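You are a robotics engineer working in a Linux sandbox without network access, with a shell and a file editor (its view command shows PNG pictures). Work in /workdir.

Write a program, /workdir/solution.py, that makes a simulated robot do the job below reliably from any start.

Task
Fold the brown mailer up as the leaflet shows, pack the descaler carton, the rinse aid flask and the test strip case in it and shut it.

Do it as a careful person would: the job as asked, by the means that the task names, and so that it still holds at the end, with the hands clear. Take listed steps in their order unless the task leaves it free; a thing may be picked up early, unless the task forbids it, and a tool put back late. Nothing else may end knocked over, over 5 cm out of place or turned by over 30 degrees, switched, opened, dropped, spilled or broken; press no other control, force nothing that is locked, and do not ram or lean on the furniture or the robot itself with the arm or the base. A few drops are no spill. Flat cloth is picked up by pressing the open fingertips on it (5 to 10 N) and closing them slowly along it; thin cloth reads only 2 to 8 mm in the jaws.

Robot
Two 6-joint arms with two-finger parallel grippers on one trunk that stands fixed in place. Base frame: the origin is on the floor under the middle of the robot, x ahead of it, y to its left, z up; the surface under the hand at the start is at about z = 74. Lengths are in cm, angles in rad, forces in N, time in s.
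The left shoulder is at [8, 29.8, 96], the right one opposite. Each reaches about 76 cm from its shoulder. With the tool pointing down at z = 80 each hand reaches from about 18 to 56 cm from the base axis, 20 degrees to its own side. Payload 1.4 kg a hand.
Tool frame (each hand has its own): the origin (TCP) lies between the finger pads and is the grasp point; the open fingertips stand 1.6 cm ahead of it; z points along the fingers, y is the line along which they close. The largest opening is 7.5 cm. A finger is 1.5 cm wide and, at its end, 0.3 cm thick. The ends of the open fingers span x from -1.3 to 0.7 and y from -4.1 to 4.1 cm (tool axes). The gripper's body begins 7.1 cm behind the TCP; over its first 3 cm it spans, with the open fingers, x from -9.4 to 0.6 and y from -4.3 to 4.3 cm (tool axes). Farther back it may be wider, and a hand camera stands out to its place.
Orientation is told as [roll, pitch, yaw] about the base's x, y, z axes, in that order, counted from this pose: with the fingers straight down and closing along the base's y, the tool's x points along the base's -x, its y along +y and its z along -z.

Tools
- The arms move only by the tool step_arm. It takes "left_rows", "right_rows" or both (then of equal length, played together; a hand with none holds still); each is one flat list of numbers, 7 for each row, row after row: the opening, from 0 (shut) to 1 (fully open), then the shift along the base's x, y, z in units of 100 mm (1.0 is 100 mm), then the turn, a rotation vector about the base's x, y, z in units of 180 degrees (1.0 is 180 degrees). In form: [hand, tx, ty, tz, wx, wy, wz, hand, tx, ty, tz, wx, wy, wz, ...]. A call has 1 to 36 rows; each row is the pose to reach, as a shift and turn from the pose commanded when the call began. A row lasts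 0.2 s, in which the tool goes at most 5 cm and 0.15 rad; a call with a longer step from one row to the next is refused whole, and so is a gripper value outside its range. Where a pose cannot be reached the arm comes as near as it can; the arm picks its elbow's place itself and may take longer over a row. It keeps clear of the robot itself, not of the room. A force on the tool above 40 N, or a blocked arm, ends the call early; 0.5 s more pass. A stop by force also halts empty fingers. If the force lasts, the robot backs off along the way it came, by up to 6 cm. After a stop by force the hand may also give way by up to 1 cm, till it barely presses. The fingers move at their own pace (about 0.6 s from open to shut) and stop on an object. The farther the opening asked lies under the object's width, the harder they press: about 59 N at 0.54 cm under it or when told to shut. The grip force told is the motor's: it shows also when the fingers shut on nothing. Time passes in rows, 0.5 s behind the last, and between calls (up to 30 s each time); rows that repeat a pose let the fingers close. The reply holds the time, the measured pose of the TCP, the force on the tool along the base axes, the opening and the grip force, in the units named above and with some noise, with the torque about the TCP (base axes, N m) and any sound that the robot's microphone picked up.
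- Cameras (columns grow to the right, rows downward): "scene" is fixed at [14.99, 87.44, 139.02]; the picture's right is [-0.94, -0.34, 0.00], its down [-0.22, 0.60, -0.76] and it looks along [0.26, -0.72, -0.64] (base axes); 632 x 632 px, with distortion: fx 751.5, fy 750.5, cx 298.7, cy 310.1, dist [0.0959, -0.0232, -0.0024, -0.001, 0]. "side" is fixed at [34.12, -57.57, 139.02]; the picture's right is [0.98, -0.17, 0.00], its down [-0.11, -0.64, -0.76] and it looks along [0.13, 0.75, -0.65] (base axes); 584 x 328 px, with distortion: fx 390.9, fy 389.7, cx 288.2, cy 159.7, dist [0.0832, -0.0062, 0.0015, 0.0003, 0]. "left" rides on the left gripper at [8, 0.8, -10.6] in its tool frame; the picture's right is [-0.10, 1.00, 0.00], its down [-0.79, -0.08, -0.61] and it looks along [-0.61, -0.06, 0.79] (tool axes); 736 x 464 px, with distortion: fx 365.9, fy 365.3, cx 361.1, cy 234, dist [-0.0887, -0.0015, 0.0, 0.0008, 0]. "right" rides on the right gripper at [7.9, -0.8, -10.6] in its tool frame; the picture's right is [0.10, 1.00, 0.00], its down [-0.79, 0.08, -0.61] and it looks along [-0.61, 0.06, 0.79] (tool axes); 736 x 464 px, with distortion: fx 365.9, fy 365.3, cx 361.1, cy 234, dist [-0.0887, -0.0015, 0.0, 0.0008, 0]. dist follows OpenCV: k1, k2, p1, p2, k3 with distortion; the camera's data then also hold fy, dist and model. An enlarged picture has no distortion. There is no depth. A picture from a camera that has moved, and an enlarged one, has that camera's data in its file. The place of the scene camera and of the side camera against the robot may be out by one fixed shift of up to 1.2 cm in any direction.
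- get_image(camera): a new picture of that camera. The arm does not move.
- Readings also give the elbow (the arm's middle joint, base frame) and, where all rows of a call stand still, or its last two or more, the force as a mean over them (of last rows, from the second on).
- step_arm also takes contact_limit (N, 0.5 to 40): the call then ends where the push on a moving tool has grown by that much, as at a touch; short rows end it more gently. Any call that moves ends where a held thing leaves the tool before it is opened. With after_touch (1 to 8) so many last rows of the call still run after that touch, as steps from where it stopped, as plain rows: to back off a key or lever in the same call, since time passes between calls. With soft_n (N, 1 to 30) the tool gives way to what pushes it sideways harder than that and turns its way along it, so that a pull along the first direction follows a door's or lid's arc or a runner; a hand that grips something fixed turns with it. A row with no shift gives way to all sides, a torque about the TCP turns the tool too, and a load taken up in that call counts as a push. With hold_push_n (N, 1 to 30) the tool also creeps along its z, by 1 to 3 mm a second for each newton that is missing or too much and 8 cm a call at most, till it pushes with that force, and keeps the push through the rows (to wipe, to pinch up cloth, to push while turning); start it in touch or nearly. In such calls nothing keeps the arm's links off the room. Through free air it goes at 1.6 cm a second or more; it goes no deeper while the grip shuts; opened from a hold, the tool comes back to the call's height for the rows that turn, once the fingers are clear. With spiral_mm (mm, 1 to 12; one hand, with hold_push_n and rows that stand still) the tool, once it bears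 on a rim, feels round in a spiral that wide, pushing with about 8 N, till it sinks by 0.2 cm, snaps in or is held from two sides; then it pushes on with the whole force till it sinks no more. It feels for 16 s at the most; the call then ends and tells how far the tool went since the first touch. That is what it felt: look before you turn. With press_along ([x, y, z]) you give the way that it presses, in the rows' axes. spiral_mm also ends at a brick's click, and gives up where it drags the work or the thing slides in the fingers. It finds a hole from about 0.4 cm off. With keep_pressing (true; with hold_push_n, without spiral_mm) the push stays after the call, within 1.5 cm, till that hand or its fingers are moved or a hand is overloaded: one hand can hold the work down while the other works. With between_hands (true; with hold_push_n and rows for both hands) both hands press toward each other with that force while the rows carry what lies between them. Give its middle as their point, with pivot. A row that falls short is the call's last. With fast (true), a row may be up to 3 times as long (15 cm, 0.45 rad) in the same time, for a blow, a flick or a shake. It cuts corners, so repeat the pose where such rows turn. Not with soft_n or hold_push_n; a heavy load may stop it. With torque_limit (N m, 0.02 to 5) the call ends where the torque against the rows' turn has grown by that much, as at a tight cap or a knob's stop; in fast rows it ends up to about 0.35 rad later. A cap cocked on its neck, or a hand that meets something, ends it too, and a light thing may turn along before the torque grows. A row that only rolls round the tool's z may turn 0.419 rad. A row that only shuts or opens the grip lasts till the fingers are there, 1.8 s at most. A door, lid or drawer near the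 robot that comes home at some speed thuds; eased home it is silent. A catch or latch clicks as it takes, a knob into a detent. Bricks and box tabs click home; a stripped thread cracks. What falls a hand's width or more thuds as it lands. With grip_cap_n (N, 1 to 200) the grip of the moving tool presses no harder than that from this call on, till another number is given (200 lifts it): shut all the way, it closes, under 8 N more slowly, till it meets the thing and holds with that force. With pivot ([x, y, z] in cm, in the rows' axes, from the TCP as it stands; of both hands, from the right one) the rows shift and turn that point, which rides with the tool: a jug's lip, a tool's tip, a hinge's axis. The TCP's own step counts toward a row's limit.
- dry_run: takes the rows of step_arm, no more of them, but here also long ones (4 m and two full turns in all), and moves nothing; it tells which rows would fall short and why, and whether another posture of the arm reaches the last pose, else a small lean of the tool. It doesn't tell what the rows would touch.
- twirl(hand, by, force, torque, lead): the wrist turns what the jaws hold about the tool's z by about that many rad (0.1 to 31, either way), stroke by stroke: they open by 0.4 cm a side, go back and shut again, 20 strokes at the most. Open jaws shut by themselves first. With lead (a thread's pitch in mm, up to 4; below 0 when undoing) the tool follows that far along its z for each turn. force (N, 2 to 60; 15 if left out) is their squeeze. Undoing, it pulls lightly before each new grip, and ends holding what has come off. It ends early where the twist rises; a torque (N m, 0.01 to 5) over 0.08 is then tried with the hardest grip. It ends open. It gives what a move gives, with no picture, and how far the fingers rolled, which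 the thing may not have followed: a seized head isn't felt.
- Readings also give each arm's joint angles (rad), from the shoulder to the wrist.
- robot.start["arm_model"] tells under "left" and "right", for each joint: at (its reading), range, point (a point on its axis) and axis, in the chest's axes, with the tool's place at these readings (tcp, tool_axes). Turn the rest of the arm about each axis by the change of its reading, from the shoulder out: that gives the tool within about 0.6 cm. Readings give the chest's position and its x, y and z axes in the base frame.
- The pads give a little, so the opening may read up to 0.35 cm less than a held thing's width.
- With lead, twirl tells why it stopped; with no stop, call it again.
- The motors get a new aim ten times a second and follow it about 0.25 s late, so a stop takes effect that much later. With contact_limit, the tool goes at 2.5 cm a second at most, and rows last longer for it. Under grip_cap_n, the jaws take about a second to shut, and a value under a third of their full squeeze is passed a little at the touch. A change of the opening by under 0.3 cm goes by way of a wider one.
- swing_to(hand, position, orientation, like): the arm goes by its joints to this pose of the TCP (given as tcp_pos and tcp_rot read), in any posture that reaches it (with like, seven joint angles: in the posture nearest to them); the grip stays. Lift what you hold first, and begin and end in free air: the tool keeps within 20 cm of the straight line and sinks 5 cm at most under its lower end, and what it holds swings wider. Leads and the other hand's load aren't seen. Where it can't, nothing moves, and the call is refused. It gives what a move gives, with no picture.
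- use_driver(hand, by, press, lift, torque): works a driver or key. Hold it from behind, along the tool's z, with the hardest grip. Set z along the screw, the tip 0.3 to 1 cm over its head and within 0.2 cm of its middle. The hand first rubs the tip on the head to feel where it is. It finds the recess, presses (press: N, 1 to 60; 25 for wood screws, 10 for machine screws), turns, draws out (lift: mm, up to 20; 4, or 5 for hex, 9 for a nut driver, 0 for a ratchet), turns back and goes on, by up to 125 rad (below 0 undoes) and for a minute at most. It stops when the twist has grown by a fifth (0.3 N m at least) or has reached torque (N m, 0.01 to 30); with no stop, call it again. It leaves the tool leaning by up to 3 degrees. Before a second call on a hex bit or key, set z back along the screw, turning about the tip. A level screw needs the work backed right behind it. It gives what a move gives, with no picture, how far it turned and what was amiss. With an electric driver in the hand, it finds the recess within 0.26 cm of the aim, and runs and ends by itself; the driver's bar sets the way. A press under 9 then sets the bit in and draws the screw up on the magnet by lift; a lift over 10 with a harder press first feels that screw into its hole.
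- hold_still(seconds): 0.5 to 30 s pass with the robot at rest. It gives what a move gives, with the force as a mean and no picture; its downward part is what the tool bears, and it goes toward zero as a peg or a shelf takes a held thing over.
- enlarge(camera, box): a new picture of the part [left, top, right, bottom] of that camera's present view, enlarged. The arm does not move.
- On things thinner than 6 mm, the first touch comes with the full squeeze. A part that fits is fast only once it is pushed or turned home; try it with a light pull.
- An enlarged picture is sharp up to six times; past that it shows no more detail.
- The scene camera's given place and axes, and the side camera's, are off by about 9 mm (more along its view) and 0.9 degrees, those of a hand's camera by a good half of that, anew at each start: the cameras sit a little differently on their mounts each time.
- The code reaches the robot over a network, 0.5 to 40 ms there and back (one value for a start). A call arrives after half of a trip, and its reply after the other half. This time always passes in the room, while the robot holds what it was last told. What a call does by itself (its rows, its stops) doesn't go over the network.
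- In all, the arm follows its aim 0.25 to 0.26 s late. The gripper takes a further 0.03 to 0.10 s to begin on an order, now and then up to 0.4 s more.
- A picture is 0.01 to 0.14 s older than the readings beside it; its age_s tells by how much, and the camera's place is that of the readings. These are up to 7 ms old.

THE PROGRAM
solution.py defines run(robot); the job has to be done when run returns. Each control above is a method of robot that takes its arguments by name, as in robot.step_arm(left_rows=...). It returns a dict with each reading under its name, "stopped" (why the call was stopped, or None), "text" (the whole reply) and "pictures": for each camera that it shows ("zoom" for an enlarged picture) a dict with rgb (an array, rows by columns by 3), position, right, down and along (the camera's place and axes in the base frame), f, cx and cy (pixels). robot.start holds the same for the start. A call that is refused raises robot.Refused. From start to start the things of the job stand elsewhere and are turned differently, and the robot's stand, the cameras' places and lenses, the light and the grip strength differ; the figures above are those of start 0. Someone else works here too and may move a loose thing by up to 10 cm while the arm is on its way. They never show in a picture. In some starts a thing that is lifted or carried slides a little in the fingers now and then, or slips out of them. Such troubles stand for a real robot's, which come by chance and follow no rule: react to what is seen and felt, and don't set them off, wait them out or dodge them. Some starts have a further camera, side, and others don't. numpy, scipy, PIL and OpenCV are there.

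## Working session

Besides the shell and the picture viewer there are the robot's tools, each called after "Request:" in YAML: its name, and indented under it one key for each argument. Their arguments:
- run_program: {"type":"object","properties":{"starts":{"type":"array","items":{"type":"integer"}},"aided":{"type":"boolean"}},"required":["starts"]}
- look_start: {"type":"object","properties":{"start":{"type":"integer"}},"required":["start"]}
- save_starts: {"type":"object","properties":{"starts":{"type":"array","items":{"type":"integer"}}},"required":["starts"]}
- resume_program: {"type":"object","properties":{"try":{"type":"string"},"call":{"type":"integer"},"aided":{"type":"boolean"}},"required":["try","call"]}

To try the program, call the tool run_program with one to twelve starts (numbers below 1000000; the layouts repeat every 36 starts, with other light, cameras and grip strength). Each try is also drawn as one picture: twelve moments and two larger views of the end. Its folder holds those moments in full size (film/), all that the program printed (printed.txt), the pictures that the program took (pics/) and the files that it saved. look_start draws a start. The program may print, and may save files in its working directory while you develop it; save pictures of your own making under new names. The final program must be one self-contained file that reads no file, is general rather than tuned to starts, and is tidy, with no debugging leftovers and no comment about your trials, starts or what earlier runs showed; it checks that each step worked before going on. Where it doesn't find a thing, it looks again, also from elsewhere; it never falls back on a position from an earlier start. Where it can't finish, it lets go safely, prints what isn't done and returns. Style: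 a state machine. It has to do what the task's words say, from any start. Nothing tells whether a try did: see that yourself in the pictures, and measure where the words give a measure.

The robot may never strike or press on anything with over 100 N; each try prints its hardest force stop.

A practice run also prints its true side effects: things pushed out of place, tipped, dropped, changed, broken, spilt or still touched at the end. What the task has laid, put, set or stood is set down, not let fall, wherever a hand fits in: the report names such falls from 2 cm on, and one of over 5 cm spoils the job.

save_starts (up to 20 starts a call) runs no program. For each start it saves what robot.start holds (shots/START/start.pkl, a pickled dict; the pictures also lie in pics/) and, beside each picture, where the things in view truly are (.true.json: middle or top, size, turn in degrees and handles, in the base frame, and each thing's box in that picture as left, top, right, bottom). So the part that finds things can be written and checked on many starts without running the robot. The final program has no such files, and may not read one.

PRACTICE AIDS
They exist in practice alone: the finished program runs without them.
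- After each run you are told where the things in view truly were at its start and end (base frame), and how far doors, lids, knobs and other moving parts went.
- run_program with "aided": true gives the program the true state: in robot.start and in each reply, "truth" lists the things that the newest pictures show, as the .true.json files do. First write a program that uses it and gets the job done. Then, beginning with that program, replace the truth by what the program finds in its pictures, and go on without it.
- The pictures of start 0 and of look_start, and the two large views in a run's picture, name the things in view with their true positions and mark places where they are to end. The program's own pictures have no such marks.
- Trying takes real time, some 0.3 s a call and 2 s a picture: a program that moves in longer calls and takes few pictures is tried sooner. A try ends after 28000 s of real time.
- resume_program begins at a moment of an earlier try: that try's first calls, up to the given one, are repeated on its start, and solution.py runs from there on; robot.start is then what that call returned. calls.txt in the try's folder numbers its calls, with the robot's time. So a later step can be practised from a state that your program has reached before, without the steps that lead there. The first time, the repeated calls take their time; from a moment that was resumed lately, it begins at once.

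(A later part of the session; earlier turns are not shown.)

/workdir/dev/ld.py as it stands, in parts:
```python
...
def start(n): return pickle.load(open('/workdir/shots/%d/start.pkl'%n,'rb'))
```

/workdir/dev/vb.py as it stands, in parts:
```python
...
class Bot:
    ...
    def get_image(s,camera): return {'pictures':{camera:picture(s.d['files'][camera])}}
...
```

View /workdir/runs/093_start136/film.png

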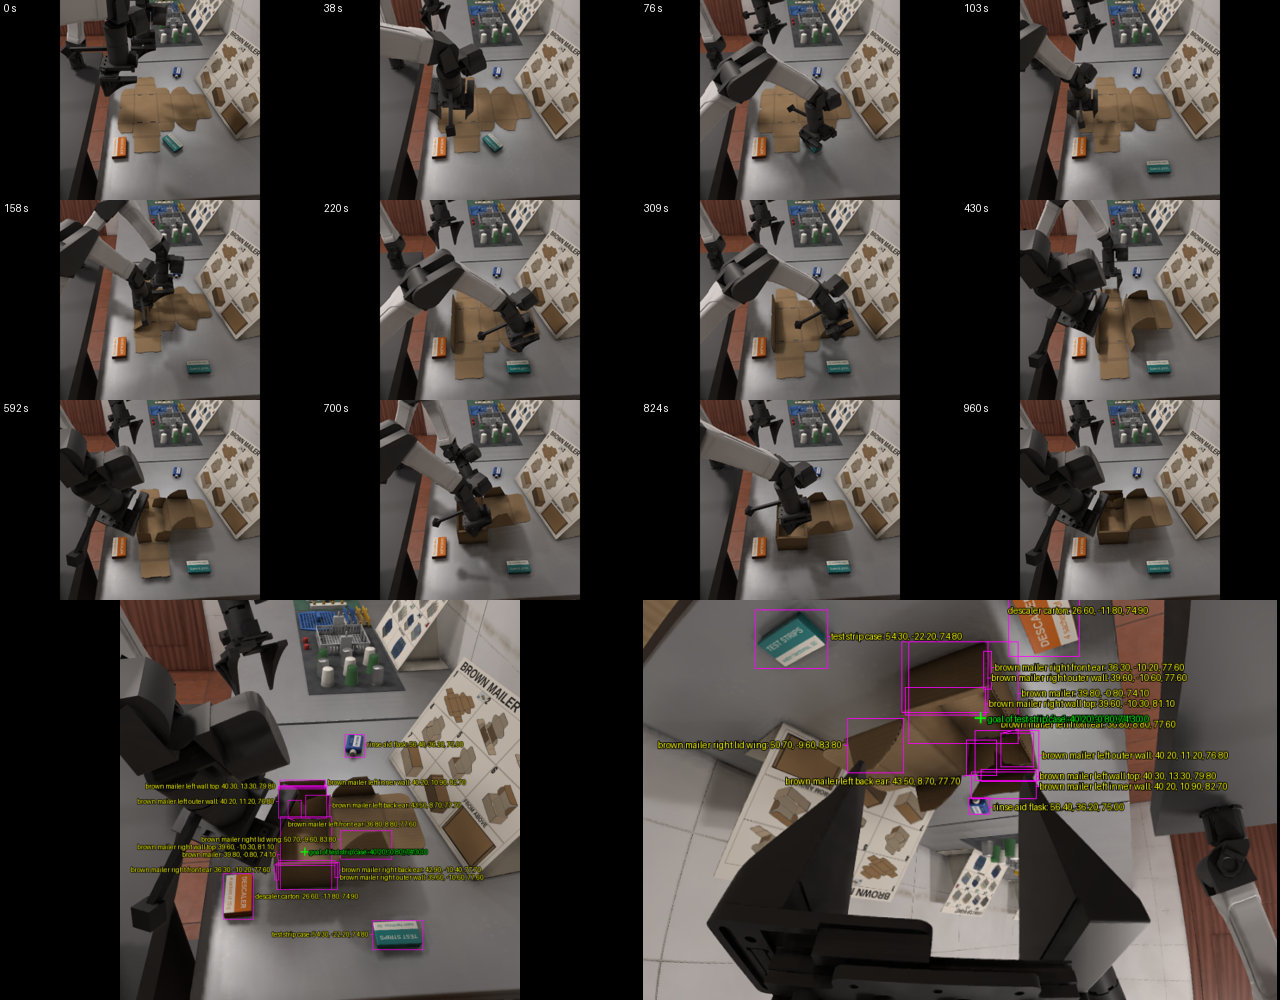

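```bash
cd /workdir; ls runs/093_start136 runs/093_start136/film; ls runs/093_start136/pics | tail -60 | tr '\n' ' '; sed -n 300,345p src/i_job.py; sed -n 194,240p src/f_moves.py
```

```text
runs/093_start136:
calls.txt
film
film.png
pics
printed.txt
solution.py

runs/093_start136/film:
00_0s.png
01_38s.png
02_76s.png
03_103s.png
04_158s.png
05_220s.png
06_309s.png
07_430s.png
08_592s.png
09_700s.png
10_824s.png
11_960s.png
448_right.json 448_right.png 457_left.json 457_left.png 466_left.json 466_left.png 467_right.json 467_right.png 469_right.json 469_right.png 475_left.json 475_left.png 485_left.json 485_left.png 486_right.json 486_right.png 488_right.json 488_right.png 494_left.json 494_left.png 502_left.json 502_left.png 503_right.json 503_right.png 507_right.json 507_right.png 517_left.json 517_left.png 518_right.json 518_right.png 520_right.json 520_right.png 527_left.json 527_left.png 538_left.json 538_left.png 539_right.json 539_right.png 541_right.json 541_right.png 546_left.json 546_left.png 554_left.json 554_left.png 555_right.json 555_right.png 557_right.json 557_right.png 564_left.json 564_left.png 573_left.json 573_left.png 574_right.json 574_right.png 577_right.json 577_right.png 587_left.json 587_left.png 588_right.json 588_right.png     def roll(self, side):
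        """Rolls a side wall over the ears and presses its tabs into the slots."""
        k, other, clicks = SIGN[side], OTHER[side], self.clicks
        if other in self.locked:
            self.hold(other, wall_gripping(-k, 0, 4, SIDE_LEAN, 12))
        else:
            self.hold(other, propping(-k, self.mailer['back'], self.mailer[other + ' back ear']))
            self.expect({'back': PROPPED})
        deeper = self.by_turns(('roll', side), 0, 0.5, 0.9)
        move = side_rolling(k, self.mailer[side + ' outer'], self.mailer.bend(side), deeper)
        self.begin(side, move)
        self.expect(side_shape(side, 90, 180), *(side_shape(side, *shape) for shape in SIDE_SHAPES))
        self.do(side, move['meet'], step=0.5, hold=1)
        self.do(side, move['sweep'] + move['bend'], step=1)
        if self.error(side)[2] < -1.3:
            raise Setback(f'the {side} inner wall does not go down')
        self.do(side, move['press'], step=1)
        self.wait(6)
        self.do(side, move['upright'])
        self.lock(side, move['leave'])
        if self.clicks > clicks:
            self.locked.add(side)
        self.let_go(other)

    def lock(self, side, leave):
        """Squeezes a rolled wall and draws it down; if its tabs do not click, presses on its top."""
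        clicks, lock, seat = self.clicks, side_locking(SIGN[side], 14), side_seating(SIGN[side])
        self.do(side, lock['shut'], hold=2)
        if not 0.6 < self.width(side) < 1.7:
            raise Setback(f'the {side} wall is not in the jaws')
        self.arm[side].cap = 12
        self.do(side, lock['loosen'], hold=2)
        self.do(side, lock['slide'], step=0.3)
        self.do(side, lock['open'], step=1.5)
        self.arm[side].cap = FULL_GRIP
        self.do(side, leave, step=1.5)
        if self.clicks == clicks and self.look([side]) and self.mailer[side + ' outer'] > 80:
            self.do(side, seat['over'] + seat['down'], hold=2, free=True)
            self.settle(side)
            self.do(side, seat['press'], step=0.4, hold=2)
            self.do(side, seat['leave'], hold=1)
        self.releases.pop(side)

    def over_item(self, name, hand, move):
        """Takes the hand down to an item, with a look from above and one from close by; returns the item's frame."""
        planned = self.items.pop(name)
def fork(k, x, z, tilt, width, inward=0, down=0):
    """The tip of the outer finger at (x, z), with the hand tilted outward, bearing on the side wall's top."""
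    pose = tips_at(vec(k * x, -0.4, z), -way(k * X, 90 - tilt), Y, width, jaw=k * X, lean=SIDE_LEAN)
    return pose.loaded(vec(-k * inward, 0, -down), at=vec(k * 9.4, -0.4, 7))


def side_rolling(k, outer, bend, deeper):
    """The fingers lift a side wall, push it upright, sweep its inner half in over the ears and press its top down.

    `outer` is the angle of the outer wall and `bend` that between it and the inner wall;
    `deeper` takes the fingers farther under the edge.
    """
    outward = k * X

    def edge(outer, bend):
        return (vec(k * 10.12, -0.4, CARD / 2) + WALL * way(outward, outer) + 0.68 * way(outward, outer + bend / 2)
                + 6.89 * way(outward, outer + bend) + CARD / 2 * way(outward, outer + bend - 90))

    def lifting(outer, more, preload):
        force = 1.0 * way(outward, outer + bend + more + 90) - preload * way(outward, outer + (bend + more) / 2)
        bite = np.interp(bend, (12, 40), (0.9, 1.8)) * way(outward, max(70, outer + bend + more))
        tip = edge(outer, bend + more) - bite - deeper * way(outward, outer + 35)
        return tips_at(np.maximum(tip, (-99, -99, 0.3 - deeper / 2)), -way(outward, 58), Y, 0, force, lean=SIDE_LEAN)

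    def leading(x, z, inward=0, down=0):
        return fork(k, x + 3 * cos(45), z - 3 * sin(45), 45, 3, inward, down)

    if outer > 16:
        start = meet = leading(max(18, k * edge(outer, bend)[0] + 1.5), 6.5)
        lift = []
    else:
        meet = lifting(0, 0, 2.5)
        start = meet.shifted((1.5 + deeper) * outward - 0.1 * Z)
        lift = [lifting(*stage) for stage in ((4, 12, 2), (12, 19, 1), (22, 22, 0.7), (33, 23, 0.5), (46, 22, 0.5))]
    return {'over': [start.raised(6)],
            'down': [start],
            'meet': [meet],
            'sweep': lift + [leading(*stage) for stage in (
                (18, 7), (15, 7.3, 1.5), (12, 8.7, 2), (9.3, 8.8, 3, 0.5), (8.5, 8.4, 5, 4), (7.9, 7.9, 4, 6))],
            'bend': [fork(k, 10.15, z, 45, 3, 2, down) for z, down in ((5, 8), (4.2, 10))],
            'press': [fork(k, 10.15, z, 45, 3, 2, down) for z, down in ((3.5, 14), (3.4, 17))],
            'upright': [fork(k, 10, 3.6, 24, 3.2, 1, 2), fork(k, 10.6, 2.8, -8, 3.2)],
            'leave': [fork(k, 11, 2.4, 0, 2.8), fork(k, 11, 9.5, 0, 2.8)]}


def side_locking(k, push):
    """The jaws shut on a rolled side wall and slide down it till its tabs snap into the slots."""
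```

```bash
cd /workdir && cat runs/093_start136/printed.txt; sed -n 425,475p runs/093_start136/calls.txt | cut -c1-200; ls runs/093_start136/pics | sed -n '/^4[0-9][0-9]/p' | grep png | tr '\n' ' '; cat dev/mont.py
```

```text
pry right wing: an arm was stopped
roll left: an arm fell short
recover: an arm fell short
roll left: the left inner wall does not go down
roll left: the left inner wall does not go down
roll left: the left inner wall does not go down
roll left: the left inner wall does not go down
roll left: the left inner wall does not go down
roll left: the left inner wall does not go down
Not done: the step "roll left" keeps failing, and the mailer is not shut.
The descaler carton is not packed.
The rinse aid flask is not packed.
The test strip case is not packed.
425 765.3 s step_arm
426 765.3 s get_image
427 767.3 s step_arm
428 768.2 s step_arm
429 769.1 s step_arm
430 773.0 s step_arm
431 776.2 s step_arm
432 779.9 s step_arm
433 783.3 s step_arm
434 786.6 s step_arm
435 786.6 s get_image
436 786.7 s get_image
437 791.1 s step_arm
438 791.1 s get_image
439 793.1 s step_arm
440 794.0 s step_arm
441 795.3 s step_arm
442 796.4 s step_arm
443 799.3 s step_arm
444 799.3 s get_image
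445 801.3 s step_arm
446 802.2 s step_arm
447 806.1 s step_arm
448 809.2 s step_arm
449 813.0 s step_arm
450 816.3 s step_arm
451 819.8 s step_arm
452 819.8 s get_image
453 819.8 s get_image
454 824.0 s step_arm
455 825.0 s step_arm
456 825.0 s get_image
457 826.9 s step_arm
458 827.9 s step_arm
459 828.8 s step_arm
460 830.1 s step_arm
461 831.6 s step_arm
462 832.5 s step_arm
463 833.4 s step_arm
464 835.7 s step_arm
465 839.1 s step_arm
466 839.1 s get_image
467 839.1 s get_image
468 842.8 s step_arm
469 842.8 s get_image
470 844.8 s step_arm
471 845.7 s step_arm
472 846.6 s step_arm
473 847.9 s step_arm
474 849.0 s step_arm
475 851.9 s step_arm
409_left.png 410_right.png 412_left.png 420_left.png 421_right.png 423_right.png 430_left.png 445_left.png 446_right.png 448_right.png 457_left.png 466_left.png 467_right.png 469_right.png 475_left.png 485_left.png 486_right.png 488_right.png 494_left.png import cv2,numpy as np,sys
def mont(files,cols,w,out,rot=False,label=True):
    ims=[]
    for f in files:
        im=cv2.imread(f) if isinstance(f,str) else f
        if rot: im=im[::-1,::-1].copy()
        im=cv2.resize(im,(w,int(im.shape[0]*w/im.shape[1])),interpolation=cv2.INTER_AREA if w<im.shape[1] else cv2.INTER_CUBIC)
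        if label and isinstance(f,str): cv2.putText(im,f.split('/')[-1][:-4],(4,16),0,0.5,(0,255,255),1)
        ims.append(im)
    rows=[]
    for r in range(0,len(ims),cols):
        g=ims[r:r+cols]; h=max(i.shape[0] for i in g)
        g=[np.pad(i,((0,h-i.shape[0]),(0,0),(0,0))) for i in g]
        g+=[np.zeros((h,w,3),np.uint8)]*(cols-len(g))
        rows.append(np.hstack(g))
    cv2.imwrite(out,np.vstack(rows))
if __name__=='__main__':
    a=sys.argv[1:]
    rot=a[0]=='-r'
    if rot:a=a[1:]
    mont(a[3:],int(a[0]),int(a[1]),a[2],rot)
```

```bash
cd /workdir && cat src/e_arm.py
```

```text
# ---------------------------------------------------------------------- arms

FRICTION = vec(0.25, 1.3, 0.9, 0.9, 0.6, 0.6) * DEG
NEAR_ENOUGH = vec(0.06, 0.08, 0.08, 0.15, 0.15, 0.4) * DEG
LARGEST_BIAS = vec(2, 2, 2, 5, 5, 3) * DEG
FULL_GRIP = 200
# The poses in which each arm has been stopped; other ways are tried first from then on.
MISHAPS = {hand: [] for hand in HANDS}


def rows_between(start, end, step, swing):
    """The number of rows in which no row moves more than `step`, turns more than `swing` or adds over 4 N."""
    needs = (norm(end.place - start.place) / step, norm(turn_of(end.axes @ start.axes.T)) / swing,
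             norm(end.force - start.force) / 4)
    return max(1, int(np.ceil(max(needs) - 1e-6)))


def subdivided(starts, paths, step, swing):
    """The hands' paths, cut into rows that are played together."""
    rows, last = {hand: [] for hand in paths}, dict(starts)
    for poses in zip(*paths.values()):
        count = max(rows_between(last[hand], pose, step, swing) for hand, pose in zip(paths, poses))
        for hand, pose in zip(paths, poses):
            rows[hand] += [last[hand].toward(pose, (i + 1) / count) for i in range(count)]
            last[hand] = pose
    return rows


class Arm:
    """Turns the poses that a hand is to take into orders that allow for its soft, rubbing joints."""

    def __init__(self, hand):
        self.hand = hand
        self.goal = self.told = None
        self.cap = self.told_cap = FULL_GRIP
        self.lag = np.array([-FRICTION, FRICTION])
        self.heading, self.bias = np.zeros(6), np.zeros(6)

    def order(self, offsets):
        q = joints_for(self.hand, self.goal)
        q = q + joint_torques(self.hand, q, self.goal) / STIFFNESS + self.bias - offsets
        q += self.lag.mean(0) + (self.lag[1] - self.lag[0]) / 2 * self.heading
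        return pose_at(self.hand, np.clip(q, LOWER + 0.003, UPPER - 0.003), self.goal.width)

    def advance(self, pose, offsets):
        moved = joints_for(self.hand, pose) - joints_for(self.hand, self.goal)
        self.heading = np.clip(self.heading + np.clip(moved / (0.15 * DEG), -1, 1), -1, 1)
        self.goal = pose
        return self.order(offsets)

    def learn(self, before, after):
        """Notes how far each joint trails its order; `before` and `after` are readings around a free move."""
        trail = joints_for(self.hand, self.told) - after
        for j in np.flatnonzero((np.abs(self.heading) > 0.99) & (np.abs(trail) < 2.5 * DEG)):
            side, sign = int(self.heading[j] > 0), self.heading[j]
            if (after[j] - before[j]) * sign > 0.1 * DEG or (trail[j] - self.lag[side, j]) * sign > 0:
                self.lag[side, j] += 0.6 * (trail[j] - self.lag[side, j])


class Arms:
    """Both arms and the cameras, in true coordinates."""

    def __init__(self, robot):
        self.robot = robot
        self.reading = robot.start
        self.calibration = Calibration()
        self.arm = {hand: Arm(hand) for hand in HANDS}
        self.clicks, self.meetings, self.laden = 0, 0, None

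    def read_joints(self, hand):
        return np.delete(self.reading[hand + '_joint angles'], 2)

    def joints(self, hand):
        return self.read_joints(hand) + self.calibration.offsets[hand]

    def width(self, hand):
        return self.reading[hand + '_gripper_width']

    def pose(self, hand):
        return pose_at(hand, self.joints(hand), self.width(hand))

    def goal(self, hand):
        return self.arm[hand].goal

    def error(self, hand):
        return self.goal(hand).place - self.pose(hand).place

    def bearing(self, hand):
        return self.reading[hand + '_force'][2] > 8

    def call(self, control, **arguments):
        try:
            self.reading = getattr(self.robot, control)(**arguments)
        except self.robot.Refused as refusal:
            raise Setback(f'a call was refused: {refusal}') from refusal
        self.clicks += self.reading['text'].count('click')
        self.meetings += 'meet the other arm' in self.reading['text']

    def wait(self, seconds):
        self.call('hold_still', seconds=seconds)

    def restart(self, hand, width):
        """Orders the arm to the pose that it reads, so that its order is known again, and makes that its goal."""
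        arm, place, turned = self.arm[hand], self.reading[hand + '_tcp_pos'], self.reading[hand + '_tcp_rot']
        arm.told = Pose(place, Rotation.from_euler('xyz', turned).as_matrix() @ DOWN, min(width, FULL_WIDTH))
        self.relax(hand)
        self.call('swing_to', hand=hand, position=list(place), orientation=list(turned),
                  like=list(self.reading[hand + '_joint angles']))

    def relax(self, hand):
        """Makes the pose that the hand is in its goal, without load."""
        arm = self.arm[hand]
        arm.goal = pose_at(hand, np.clip(self.joints(hand), LOWER + 0.01, UPPER - 0.01), arm.told.width)
        arm.heading, arm.bias = np.zeros(6), np.zeros(6)

    def play(self, paths, step=2.5, swing=6.0, hold=0, free=False):
        """Moves the hands along their paths; `hold` repeats the last row and `free` says that nothing is touched."""
        rows = subdivided({hand: self.goal(hand) for hand in paths}, paths, step, swing)
        if any(joint_room(joints_for(hand, pose)) < -0.03 for hand in rows for pose in rows[hand]):
            raise Setback('a pose is out of reach')
        before = {hand: self.read_joints(hand) for hand in rows}
        for hand, poses in rows.items():
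            rows[hand] = [self.arm[hand].advance(pose, self.calibration.offsets[hand]) for pose in poses]
            rows[hand] += rows[hand][-1:] * hold
        self.send(rows)
        for hand in rows if free else ():
            self.arm[hand].learn(before[hand], self.read_joints(hand))

    def send(self, rows):
        """Sends orders, and takes them up again where a call ends only because something left the fingers."""
        while any(rows.values()):
            rows = subdivided({hand: self.arm[hand].told for hand in rows}, rows, 4.8, 8.3)
            arguments = {'grip_cap_n': arm.cap for arm in map(self.arm.get, rows) if arm.cap != arm.told_cap}
            for hand, poses in rows.items():
                told = self.arm[hand].told
                arguments[hand + '_rows'] = [float(value) for pose in poses[:36] for value in (
                    min(1.0, max(0.0, pose.width / FULL_WIDTH)), *((pose.place - told.place) / 10),
                    *(turn_of(pose.axes @ told.axes.T) / 180))]
            self.call('step_arm', **arguments)
            for hand, poses in rows.items():
                self.arm[hand].told, self.arm[hand].told_cap = poses[:36][-1], self.arm[hand].cap
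            done = self.after_stop(rows) if self.reading['stopped'] or 'out of reach' in self.reading['text'] else 36
            rows = {hand: poses[done:] for hand, poses in rows.items()}

    def after_stop(self, rows):
        """A stop voids both arms' orders.  Returns the number of rows that need not be sent again."""
        stopped, slip = self.reading['stopped'], re.search(r'stopped in row (\d+).*left the tool', self.reading['text'])
        if not slip or self.laden:
            for hand in HANDS if stopped else rows:
                self.restart(hand, self.arm[hand].told.width if hand not in rows else self.width(hand))
            for hand in rows:
                MISHAPS[hand].append(self.pose(hand))
            raise Setback('an arm was stopped' if stopped else 'an arm fell short')
        done = int(slip.group(1)) - 1
        for hand, arm in self.arm.items():
            kept = arm.told, arm.goal, arm.heading, arm.bias
            self.restart(hand, rows[hand][done].width if hand in rows else arm.told.width)
            order, arm.goal, arm.heading, arm.bias = kept
            if hand not in rows and norm(arm.goal.force) > 0:
                self.send({hand: [order]})
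        return done

    def settle(self, hand, tolerance=0.15):
        """Brings a free hand to its goal against the joints' friction, or just above what it touches there."""
        arm = self.arm[hand]
        for _ in range(4):
            if self.bearing(hand):
                self.play({hand: [arm.goal.raised(0.3)]}, hold=1)
                continue
            if norm(self.error(hand)) < tolerance:
                break
            before = self.read_joints(hand)
            off = joints_for(hand, arm.goal) - self.joints(hand)
            arm.heading = np.where(np.abs(off) > NEAR_ENOUGH, np.sign(off), arm.heading / 2)
            self.send({hand: [arm.order(self.calibration.offsets[hand])] * 2})
            arm.learn(before, self.read_joints(hand))

    def trim(self, hand, gain):
        """Allows in later orders for a part of what a loaded hand is off its goal."""
        arm = self.arm[hand]
        off = joints_for(hand, arm.goal) - self.joints(hand)
        arm.bias = np.clip(arm.bias + gain * off, -LARGEST_BIAS, LARGEST_BIAS)

    def view(self, camera):
        """A camera's picture with its true pose and the robot masked."""
        view = View(self.robot.get_image(camera=camera)['pictures'][camera])
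        if camera in HANDS:
            view.hand, view.joints = camera, self.read_joints(camera)
            view.place, view.axes = self.calibration.camera(camera, view.joints)
        poses, joints = ({hand: each(hand) for hand in HANDS} for each in (self.pose, self.joints))
        view.mask_robot(camera, poses, joints, 4)
        return view
```

```bash
cd /workdir && sed -n 375,425p runs/093_start136/calls.txt | cut -c1-60 | tr '\n' ';'; ls runs/093_start136/pics | grep png | sed -n '/^3[6-9]/p' | tr '\n' ' '; cat src/h_crew.py; grep -n "def fit_rest\|def lone\|SIDE_SHAPES\|def side_shape" -A4 src/*.py | head -50
```

```text
375 670.8 s step_arm;376 670.8 s get_image;377 672.8 s step_arm;378 673.7 s step_arm;379 674.6 s step_arm;380 675.9 s step_arm;381 677.0 s step_arm;382 679.9 s step_arm;383 679.9 s get_image;384 681.9 s step_arm;385 683.4 s step_arm;386 691.1 s step_arm;387 692.2 s step_arm;388 693.1 s step_arm;389 699.6 s hold_still;390 702.1 s step_arm;391 702.8 s swing_to;392 706.1 s step_arm;393 709.3 s step_arm;394 710.0 s swing_to;395 713.5 s step_arm;396 716.8 s step_arm;397 716.8 s get_image;398 716.9 s get_image;399 721.3 s step_arm;400 721.3 s get_image;401 723.2 s step_arm;402 724.2 s step_arm;403 725.1 s step_arm;404 726.0 s step_arm;405 726.9 s step_arm;406 728.2 s step_arm;407 729.3 s step_arm;408 732.2 s step_arm;409 732.2 s get_image;410 734.2 s step_arm;411 735.1 s step_arm;412 739.0 s step_arm;413 742.2 s step_arm;414 745.9 s step_arm;415 749.2 s step_arm;416 752.6 s step_arm;417 752.6 s get_image;418 752.7 s get_image;419 757.1 s step_arm;420 757.1 s get_image;421 759.1 s step_arm;422 760.0 s step_arm;423 761.3 s step_arm;424 762.4 s step_arm;425 765.3 s step_arm;370_left.png 371_right.png 373_right.png 381_left.png 382_right.png 384_left.png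 390_right.png 
# ---------------------------------------------------------- moving and looking

LOOKOUTS = ((30, 24, 100), (28, 34, 99), (25, 44, 98), (22, 52, 100))


def locate(views, guess, shapes, reach, doubted=()):
    """The fit of the mailer to the views.

    `shapes` are the crease angles that it may have by now, `reach` is how far it may
    have slid, and the `doubted` creases may stand at any angle.
    """
    def fitted(mailer, slide, loose):
        creases = np.where(np.abs(mailer.angles) > 1, 2.5, 0.3)
        creases[[INDEX[name] for name in loose]] = 10
        return Fit(views, mailer, vec(1, 1, 3) * slide, creases, [0.05, 0.05, 0.3, 0.12, 0.12, 0.12])

    loose = sorted({name for shape in shapes for name in shape})
    fit = fitted(guess, reach, loose)
    fit.align([0, 1, 2], vec(0.4, 0.4, 1.5) * reach, 3 + int(np.log2(reach)))
    fit.refine()
    if shapes:
        placed = fit.mailer()
        likely = sorted((fitted(placed.folded(shape), 1, loose) for shape in shapes), key=Fit.full_score)[-3:]
        for fit in likely:
            fit.refine((8, 6, 4, 3, 3))
        fit = max(likely, key=Fit.full_score)
    if doubted:
        fit = fitted(fit.mailer(), 1, doubted)
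        for name in doubted:
            fit.scan(name, np.arange(-16, 112, 8))
        fit = fitted(fit.mailer(), 1, loose)
        fit.refine((8, 6, 4, 3, 3))
    return fit


class Crew(Arms):
    """Takes the hands round the mailer and keeps track of it."""

    def __init__(self, robot):
        super().__init__(robot)
        self.mailer = None
        self.shapes, self.views = [], []
        self.releases = {}

    def body(self, hand):
        return balls(hand, self.pose(hand), self.joints(hand))

    def clearances(self, hand, pose, other):
        q = joints_for(hand, pose)
        if joint_room(q) < -0.02:
            return np.full(6, -99.0)
        body = balls(hand, pose, q)
        load = [(*(pose.place + pose.axes @ vec(x, 0, 1)), 3) for x in (-2.5, 2.5) if hand == self.laden]
        return vec(self.mailer.room(np.vstack([body, *load])), gap(body, other) - 2.8, platform_room(body) - 0.3,
                   table_room(body) - 2, pose.place[2] - TABLE - 4.5, 60 - (body[:, 0] + body[:, 3]).max())

    def route(self, hand, goal):
        """A path through free air to the goal, or None."""
        start, other = self.goal(hand), self.body(OTHER[hand])
        if joint_room(joints_for(hand, goal)) < 0:
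            return None
        ends = np.minimum(*(self.clearances(hand, pose, other) for pose in (start, goal))) - 0.3
        needed = np.minimum(1.5, ends)
        needed[1] = np.clip(ends[1], 0, 1.5 + 1.5 * self.meetings)
        home = Pose(vec(32, -26 * SIGN[hand], 99), DOWN, goal.width)
        for slack, via, height in product((0, 1), ([], [home]), (0, 84, 88, 93, 98, 104)):
            needed[[0, 5]] = np.minimum(1.5 - 1.2 * slack, ends[[0, 5]] - (0, 4 * slack))
            first, last = (pose.raised(max(0, height - pose.place[2])) for pose in (start, goal))
            stops = [stop for stop in (start, first, *via, last, goal) if joint_room(joints_for(hand, stop)) > -0.02]
            path = [pose for a, b in zip(stops, stops[1:]) if norm(a.place - b.place) > 0.01
                    for pose in joint_path(hand, a, b)]
            if all((self.clearances(hand, pose, other) >= needed).all() for pose in path):
                return path or [goal]
        return None

    def reach(self, hand, goal):
        path = self.route(hand, goal)
        if path is None and OTHER[hand] not in self.releases:
            self.park(OTHER[hand], LOOKOUTS[2:])
            path = self.route(hand, goal)
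        if path is None:
            raise Setback(f'the {hand} hand finds no way')
        self.play({hand: path}, step=4.4, swing=7.7, hold=1, free=True)

    def park(self, hand, places=LOOKOUTS, avoid=None):
        """Takes a hand to a place from which it sees the mailer, clear of some balls."""
        middle = self.mailer.frame.points((0, 5, 0))
        for (x, y, z), part in product(places, (0, 0.25, 0.5, 1)):
            ahead = vec(x + 22, -y * SIGN[hand], TABLE)
            pose = gazing(vec(x, -y * SIGN[hand], z), middle + (ahead - middle) * part)
            if ease(hand, [pose])[0] > 0 and (avoid is None or gap(balls(hand, pose), avoid) > 6):
                if pose.near(self.goal(hand), 1, 15):
                    return
                path = self.route(hand, pose)
                if path:
                    self.play({hand: path}, step=4.4, swing=7.7, hold=1, free=True)
                    return

    def park_both(self):
        hands = sorted(HANDS, key=lambda hand: self.goal(hand).place[2], reverse=True)
        for hand in hands:
            self.park(hand, LOOKOUTS[:1], self.body(OTHER[hand]))
        for hand in hands:
            self.park(hand)

    def look(self, cameras, reach=1.0, doubted=()):
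        """Brings the mailer's pose and creases up to date; returns whether it was seen clearly."""
        self.views, fits = [self.view(camera) for camera in cameras], []
        guesses = [(self.mailer, wider * reach) for wider in (1, 3, 9)]
        for guess, each in guesses + [(self.mailer.folded(shape), 3 * reach) for shape in self.shapes[:0:-3]]:
            fit = locate(self.views, guess, self.shapes, each, doubted)
            fits.append((fit.share(), fit.mailer()))
            if fits[-1][0] > 0.72:
                break
        share, mailer = max(fits, key=lambda fit: fit[0] - 0.05 * (fit is not fits[0]))
        if share > 0.6:
            self.mailer, self.shapes = mailer, []
        return share > 0.6

    def expect(self, changes, *others):
        """Notes the crease angles that a step should leave, and those that it may leave if it fails."""
        self.mailer = self.mailer.folded(changes)
        self.shapes = [changes, *others] * bool(others)

    def do(self, hand, path, **manner):
        self.play({hand: self.mailer.frame.poses(path)}, **manner)

    def follow(self, hand, path, hinge=None):
        """Takes a loaded hand along a path, allowing at each pose for what it is off.

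        Round a hinge that runs along the mailer's x, the hand may sink toward the hinge.
        """
        frame, arm, sunk = self.mailer.frame, self.arm[hand], 0.0
        for count, pose in enumerate(path):
            radius = 0 * X if hinge is None else (pose.place - hinge) * (0, 1, 1)
            radius = frame.axes @ radius / max(norm(radius), 1)
            deeper = max(0, self.error(hand) @ radius)
            arm.goal, sunk = arm.goal.moved(-deeper * radius), sunk + deeper
            self.trim(hand, 0.5 if count else 0)
            self.play({hand: [frame.pose(pose).moved(-sunk * radius)]}, step=1)

    def go_over(self, hand, move, frame):
        if OTHER[hand] not in self.releases:
            poses = [pose for pose in frame.poses(key_poses(move)) if joints_for(hand, pose) is not None]
            swept = np.vstack([balls(hand, pose) for pose in poses])
            if gap(self.body(OTHER[hand]), swept) < 6:
                self.park(OTHER[hand], avoid=swept)
        self.reach(hand, frame.pose(move['over'][0]))

    def begin(self, hand, move):
        self.approach(hand, move)
        self.descend(hand, move)

    def approach(self, hand, move):
        """Takes the hand over the place of a move and looks once more."""
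        planned = self.mailer.frame
        self.go_over(hand, move, planned)
        if not (self.look([hand]) or OTHER[hand] in self.releases or self.look([OTHER[hand]])):
            raise Setback('the mailer is not seen clearly')
        if not self.mailer.frame.near(planned, 2.5, 7):
            raise Setback('the mailer lies elsewhere now')

    def descend(self, hand, move):
        self.releases[hand] = self.mailer.frame.poses(move['over'][::-1])
        *path, last = move['over'] + move['down']
        span = max(1.5, norm(last.place - path[-1].place))
        self.do(hand, path + [last.toward(path[-1], rest / span) for rest in (1.5, 0.8, 0.35, 0)], hold=1, free=True)
        self.settle(hand)

    def hold(self, hand, move):
        """Sets a hand to hold the mailer till it is told to let go."""
        self.begin(hand, move)
        self.releases[hand] = self.mailer.frame.poses(move['leave'])
        if 'shut' in move:
            self.shut_on(hand, move['shut'])
        self.do(hand, move['press'], step=0.4 if 'shut' not in move else 1)

    def shut_on(self, hand, path):
        self.do(hand, path, hold=3)
        if self.width(hand) < 0.08:
            raise Setback(f'the {hand} hand has missed the card')

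    def back_off(self, hand):
        """Opens the jaws a little, and takes them off whatever they touch and above the mailer."""
        self.releases.pop(hand)
        self.arm[hand].cap, self.arm[hand].bias = FULL_GRIP, np.zeros(6)
        pose = self.pose(hand).opened(min(FULL_WIDTH, self.width(hand) + 2))
        path = [pose, pose, pose.drawn(3)] + [pose.drawn(5).raised(up) for up in (4, 8, 12) if pose.place[2] + up < 94]
        self.play({hand: list(takewhile(lambda pose: joint_room(joints_for(hand, pose)) > -0.02, path))}, step=1.5)

    def let_go(self, hand, path=None):
        """Takes the hand off the mailer, along this path or the one that was kept for it."""
        kept = self.releases.pop(hand)
        self.arm[hand].cap, self.arm[hand].bias = FULL_GRIP, np.zeros(6)
        self.play({hand: self.mailer.frame.poses(path) if path else kept}, step=1.5)
src/i_job.py:13:SIDE_SHAPES = list(product((0, 18, 36, 52, 66), (0, 12, 28, 48, 68, 90, 112, 135)))
src/i_job.py-14-LID_SHAPES = ([(lid, tuck) for lid in (4, 16) for tuck in (0, 20, 40, 62)] + [(lid, 66) for lid in range(28, 130, 10)]
src/i_job.py-15-              + [(120, 35), (150, 106), (160, 102), (170, 94), (181, 86)])
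src/i_job.py-16-
src/i_job.py-17-
src/i_job.py:18:def lone(name, angles):
src/i_job.py-19-    return [{name: angle} for angle in angles]
src/i_job.py-20-
src/i_job.py-21-
src/i_job.py:22:def side_shape(side, outer, bend):
src/i_job.py-23-    top = max(0, bend - 30) * 0.55
src/i_job.py-24-    return {side + ' outer': outer, side + ' top': top, side + ' inner': bend - top}
src/i_job.py-25-
src/i_job.py-26-
--
src/i_job.py:311:        self.expect(side_shape(side, 90, 180), *(side_shape(side, *shape) for shape in SIDE_SHAPES))
src/i_job.py-312-        self.do(side, move['meet'], step=0.5, hold=1)
src/i_job.py-313-        self.do(side, move['sweep'] + move['bend'], step=1)
src/i_job.py-314-        if self.error(side)[2] < -1.3:
src/i_job.py-315-            raise Setback(f'the {side} inner wall does not go down')
```

```bash
cd /workdir && P=runs/093_start136/pics; sim/run dev/mont.py 3 600 view/m136.png $P/409_left.png $P/410_right.png $P/412_left.png $P/420_left.png $P/421_right.png $P/423_right.png $P/430_left.png $P/445_left.png $P/446_right.png $P/457_left.png $P/466_left.png $P/467_right.png
```

```text
(no output)
```

View /workdir/view/m136.png

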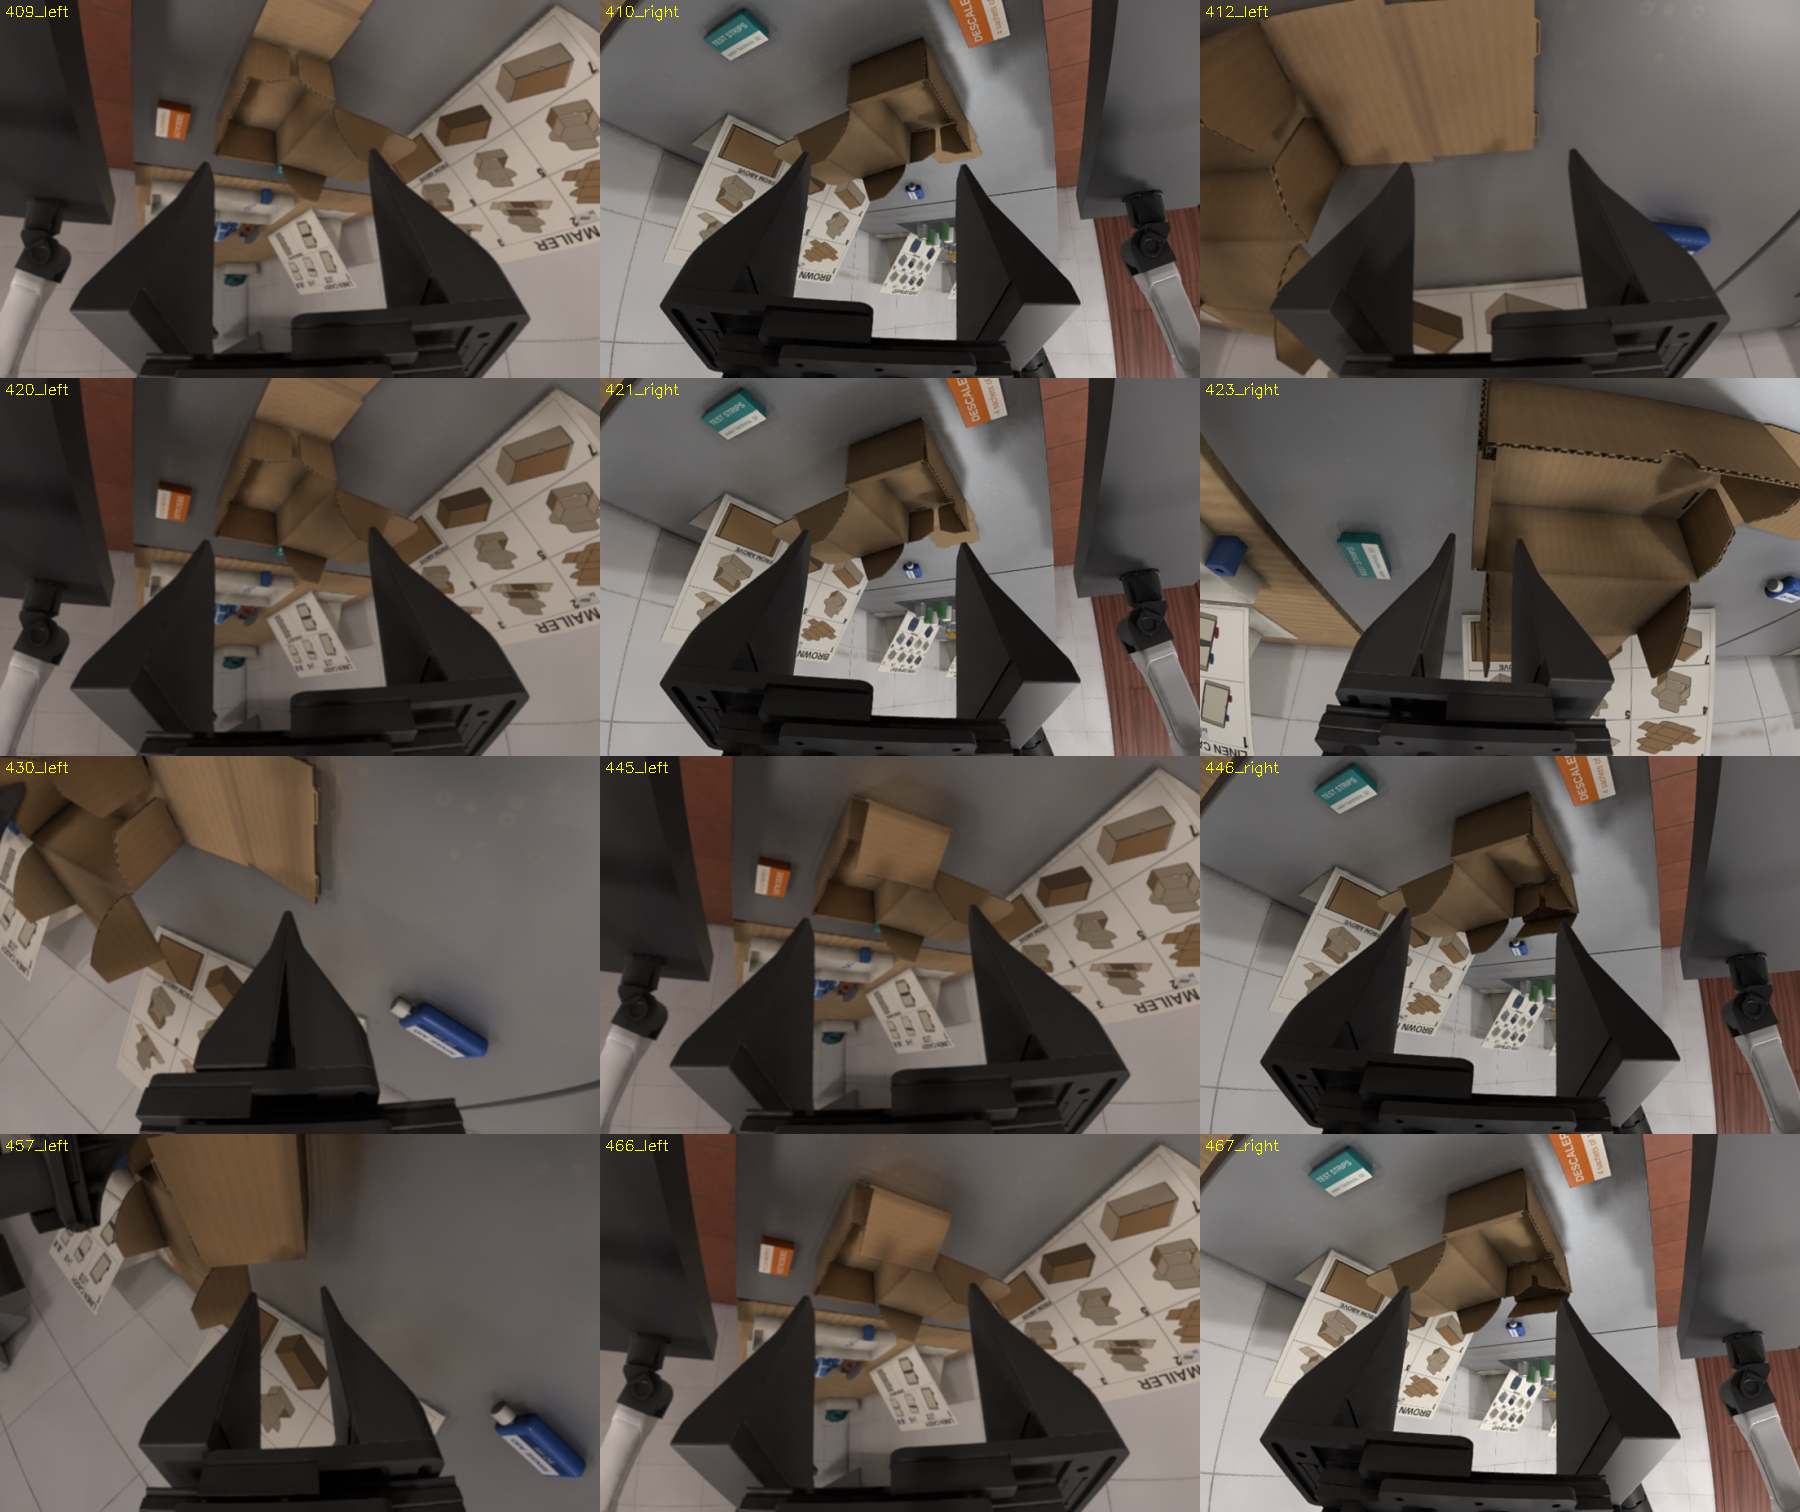

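```bash
cd /workdir && cat > solution.py <<'E'
def run(robot):
    print(robot.start['text'])
    seen = {}
    for cam in ('scene', 'left', 'right', 'side'):
        try:
            r = robot.get_image(camera=cam)
        except Exception as e:
            continue
        for t in r.get('truth', []):
            seen[t['name']] = t
    for n, t in seen.items():
        print(n, {k: v for k, v in t.items() if k not in ('name', 'box')})
E
sed -n 1,60p dev/hooks.py
```

```text
# ================================================================ dev harness
import base64, io, pickle, sys, zlib, traceback, time
np.set_printoptions(precision=2, suppress=True, linewidth=200)
OLD = {n: 'brown mailer ' + {'front': 'front wall', 'back': 'back wall', 'tuck': 'tuck flap'}.get(n, n).replace(' wing', ' lid wing').replace(
    'outer', 'outer wall').replace(' top', ' wall top').replace('inner', 'inner wall') for n in NAMES[1:]}
SHORT = {n: ''.join(w[0] for w in n.split()) if ' ' in n else {'front': 'F', 'back': 'B', 'lid': 'L', 'tuck': 'K'}[n] for n in NAMES[1:]}
OPT = dict(override=False, extra=True, stop=None, until=None)


class Tap:
    def __init__(s, robot):
        s._r, s.n, s.start, s.Refused, s.truth, s.fresh, s.t = robot, 0, robot.start, robot.Refused, {}, set(), 0
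        s.pics = 0
        s.take(robot.start)

    def take(s, r):
        s.t = r.get('t', s.t)
        s.fresh = set()
        for thing in r.get('truth') or ():
            s.truth[thing['name']] = dict(thing, at=s.n); s.fresh.add(thing['name'])
        return r

    def __getattr__(s, k):
        f = getattr(s._r, k)
        def call(**kw):
            s.n += 1
            s.pics += k in ('get_image', 'enlarge')
            return s.take(f(**kw))
        return call


class Freezer(pickle.Pickler):
    def persistent_id(self, o):
        return o.__name__ if isinstance(o, type) and globals().get(o.__name__) is o and o.__name__ in ('Pose', 'Frame', 'Mailer', 'Arm', 'Calibration', 'Table') else None


class Thawer(pickle.Unpickler):
    def persistent_load(self, name):
        return globals()[name]


def freeze(o):
    b = io.BytesIO(); Freezer(b).dump(o); return zlib.compress(b.getvalue())


def thaw(b):
    return Thawer(io.BytesIO(zlib.decompress(b))).load()


def shape_text(angles, only=None):
    return ' '.join('%s%.0f' % (SHORT[n], a) for n, a in angles.items() if abs(a) > 2.4 and (only is None or n in only))


def mailer_text(m):
    return '(%.1f %.1f %.0f) ' % (*m.frame.origin[:2], m.frame.yaw) + shape_text({n: m[n] for n in NAMES[1:]})


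class Halt(Exception):
```

Request:
resume_program:
  try: "093_start136"
  call: 389
  aided: true

```text
start 136: the program ran to its end; ended at 700 s after 4 calls; force stops 1, the hardest at 40 N; side effects: kit box right side is still touched; kit box right inner is still touched; kit box left side is still touched; kit box left inner is still touched; picture: runs/094_start136/film.png
truly, at the start (base frame, cm): brown mailer middle [37.6, 10.0, 74.1], turned -92.0 degrees; descaler carton middle [26.6, -11.8, 74.9], turned -90.0 degrees; brown mailer inside top [38.0, 10.0, 74.3], turned -92.0 degrees; rinse aid flask middle [56.4, 36.2, 75.0], turned -105.0 degrees; test strip case middle [46.9, -11.3, 74.8], turned 122.0 degrees; brown mailer left front ear middle [29.2, 22.1, 74.1], turned to -0.0 degrees (shut 90.0, open 0.0); brown mailer left outer wall middle [38.0, 23.3, 74.1], turned to -0.0 degrees (shut 90.0, open 0.0); brown mailer left wall top middle [38.1, 27.0, 74.1], turned to 0.0 degrees (shut 90.0, open 0.0); brown mailer left inner wall middle [38.2, 30.8, 74.1], turned to 0.0 degrees (shut 90.0, open 0.0); brown mailer front wall middle [28.8, 10.2, 74.1], turned to 0.0 degrees (shut 90.0, open 0.0); brown mailer left back ear middle [46.6, 21.6, 74.1], turned to 0.0 degrees (shut 90.0, open 0.0); brown mailer back wall middle [46.5, 9.7, 74.1], turned to -0.0 degrees (shut 90.0, open 0.0); brown mailer right front ear middle [28.6, -1.7, 74.1], turned to -0.0 degrees (shut 90.0, open 0.0); brown mailer right wall top middle [37.1, -7.1, 74.1], turned to 0.0 degrees (shut 90.0, open 0.0); brown mailer right inner wall middle [37.0, -10.8, 74.1], turned to 0.0 degrees (shut 90.0, open 0.0); brown mailer right outer wall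 middle [37.2, -3.3, 74.1], turned to -0.0 degrees (shut 90.0, open 0.0)
truly, at the end (base frame, cm): brown mailer middle [39.5, -0.5, 74.1], turned -90.0 degrees; descaler carton middle [26.6, -11.8, 74.9], turned -90.0 degrees; brown mailer inside top [39.9, -0.5, 74.3], turned -90.0 degrees; rinse aid flask middle [56.4, 36.2, 75.0], turned -105.0 degrees; test strip case middle [54.3, -22.2, 74.8], turned 179.0 degrees; brown mailer right wall top middle [39.5, -9.9, 81.1], turned to 82.1 degrees (shut 90.0, open 0.0); brown mailer left wall top middle [39.6, 9.0, 81.0], turned to 100.2 degrees (shut 90.0, open 0.0); brown mailer right inner wall middle [39.5, -9.6, 77.7], turned to 98.2 degrees (shut 90.0, open 0.0); brown mailer right outer wall middle [39.5, -10.3, 77.6], turned to 90.2 degrees (shut 90.0, open 0.0); brown mailer left outer wall middle [39.6, 9.4, 77.6], turned to 90.3 degrees (shut 90.0, open 0.0); brown mailer left front ear middle [36.3, 9.1, 77.6], turned to 89.8 degrees (shut 90.0, open 0.0); brown mailer left inner wall middle [39.5, 6.3, 78.5], turned to 35.1 degrees (shut 90.0, open 0.0); brown mailer right back ear middle [42.6, -10.0, 77.5], turned to 89.7 degrees (shut 90.0, open 0.0); brown mailer right front ear middle [36.2, -9.9, 77.6], turned to 89.7 degrees (shut 90.0, open 0.0); brown mailer left back ear middle [42.7, 9.0, 77.5], turned to 89.8 degrees (shut 90.0, open 0.0); brown mailer back wall middle [45.0, -0.5, 77.6], turned to 88.2 degrees (shut 90.0, open 0.0)
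truly, parts that move: brown mailer left front ear turns from 90 (shut) to 0 (open) degrees: -0 at the start, -13.5 to 155.2 on the way, 89.8 at the end; brown mailer left outer wall turns from 90 (shut) to 0 (open) degrees: -0 at the start, -5.1 to 90.4 on the way, 90.3 at the end; brown mailer left wall top turns from 90 (shut) to 0 (open) degrees: 0 at the start, -0.7 to 100.2 on the way, 100.2 at the end; brown mailer left inner wall turns from 90 (shut) to 0 (open) degrees: 0 at the start, 0 to 37 on the way, 35.1 at the end; brown mailer front wall turns from 90 (shut) to 0 (open) degrees: 0 at the start, 0 to 141.6 on the way, 86.1 at the end; brown mailer left back ear turns from 90 (shut) to 0 (open) degrees: 0 at the start, -27.9 to 149.6 on the way, 89.8 at the end; brown mailer back wall turns from 90 (shut) to 0 (open) degrees: -0 at the start, -0.3 to 146.7 on the way, 88.2 at the end; brown mailer right front ear turns from 90 (shut) to 0 (open) degrees: -0 at the start, -13.5 to 155.1 on the way, 89.7 at the end
 'size': [8.5, 5.0, 1.8], 'yaw': -90.0, 'tilt': 0, 'foot_top_z': [74.0, 75.8]}
brown mailer inside {'top': [39.9, -0.5, 74.3], 'size': [15.2, 8.1], 'yaw': -90.0}
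rinse aid flask {'centre': [56.4, 36.2, 75.0], 'size': [9.1, 4.6, 2.0], 'yaw': -105.0, 'tilt': 0, 'foot_top_z': [74.0, 76.0]}
test strip case {'centre': [54.3, -22.2, 74.8], 'size': [7.6, 4.4, 1.6], 'yaw': 179.0, 'tilt': 0, 'foot_top_z': [74.0, 75.6]}
brown mailer right wall top {'centre': [39.5, -9.9, 81.1], 'moves': 'turns', 'axis': [-1.0, 0.01, 0.0], 'pivot': [39.5, -10.3, 81.0], 'now': 82.1, 'shut_open': [90.0, 0.0]}
brown mailer left wall top {'centre': [39.6, 9.0, 81.0], 'moves': 'turns', 'axis': [1.0, -0.01, 0.0], 'pivot': [39.6, 9.3, 81.0], 'now': 100.2, 'shut_open': [90.0, 0.0]}
brown mailer right inner wall {'centre': [39.5, -9.6, 77.7], 'handles': [[39.5, -9.6, 75.1]], 'moves': 'turns', 'axis': [-1.0, 0.01, 0.0], 'pivot': [39.5, -9.6, 81.1], 'now': 98.2, 'shut_open': [90.0, 0.0]}
brown mailer right outer wall {'centre': [39.5, -10.3, 77.6], 'moves': 'turns', 'axis': [-1.0, 0.01, 0.0], 'pivot': [39.5, -10.3, 74.1], 'now': 90.2, 'shut_open': [90.0, 0.0]}
brown mailer left outer wall {'centre': [39.6, 9.4, 77.6], 'moves': 'turns', 'axis': [1.0, -0.01, 0.0], 'pivot': [39.6, 9.4, 74.1], 'now': 90.3, 'shut_open': [90.0, 0.0]}
brown mailer left front ear {'centre': [36.3, 9.1, 77.6], 'handles': [[38.2, 9.1, 77.3]], 'moves': 'turns', 'axis': [0.07, 0.0, -1.0], 'pivot': [33.9, 9.1, 77.7], 'now': 89.8, 'shut_open': [90.0, 0.0]}
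brown mailer left inner wall {'centre': [39.5, 6.3, 78.5], 'handles': [[39.5, 4.5, 76.6]], 'moves': 'turns', 'axis': [1.0, -0.01, 0.0], 'pivot': [39.6, 8.7, 80.9], 'now': 35.1, 'shut_open': [90.0, 0.0]}
brown mailer right back ear {'centre': [42.6, -10.0, 77.5], 'handles': [[40.8, -10.0, 77.2]], 'moves': 'turns', 'axis': [-0.03, 0.0, -1.0], 'pivot': [45.0, -10.0, 77.7], 'now': 89.7, 'shut_open': [90.0, 0.0]}
brown mailer right front ear {'centre': [36.2, -9.9, 77.6], 'handles': [[38.1, -10.0, 77.3]], 'moves': 'turns', 'axis': [-0.07, 0.0, 1.0], 'pivot': [33.8, -9.9, 77.7], 'now': 89.7, 'shut_open': [90.0, 0.0]}
brown mailer left back ear {'centre': [42.7, 9.0, 77.5], 'handles': [[40.9, 9.0, 77.2]], 'moves': 'turns', 'axis': [0.03, 0.0, 1.0], 'pivot': [45.1, 9.0, 77.7], 'now': 89.8, 'shut_open': [90.0, 0.0]}
brown mailer back wall {'centre': [45.0, -0.5, 77.6], 'moves': 'turns', 'axis': [-0.01, -1.0, 0.0], 'pivot': [44.9, -0.5, 74.1], 'now': 88.2, 'shut_open': [90.0, 0.0]}
```

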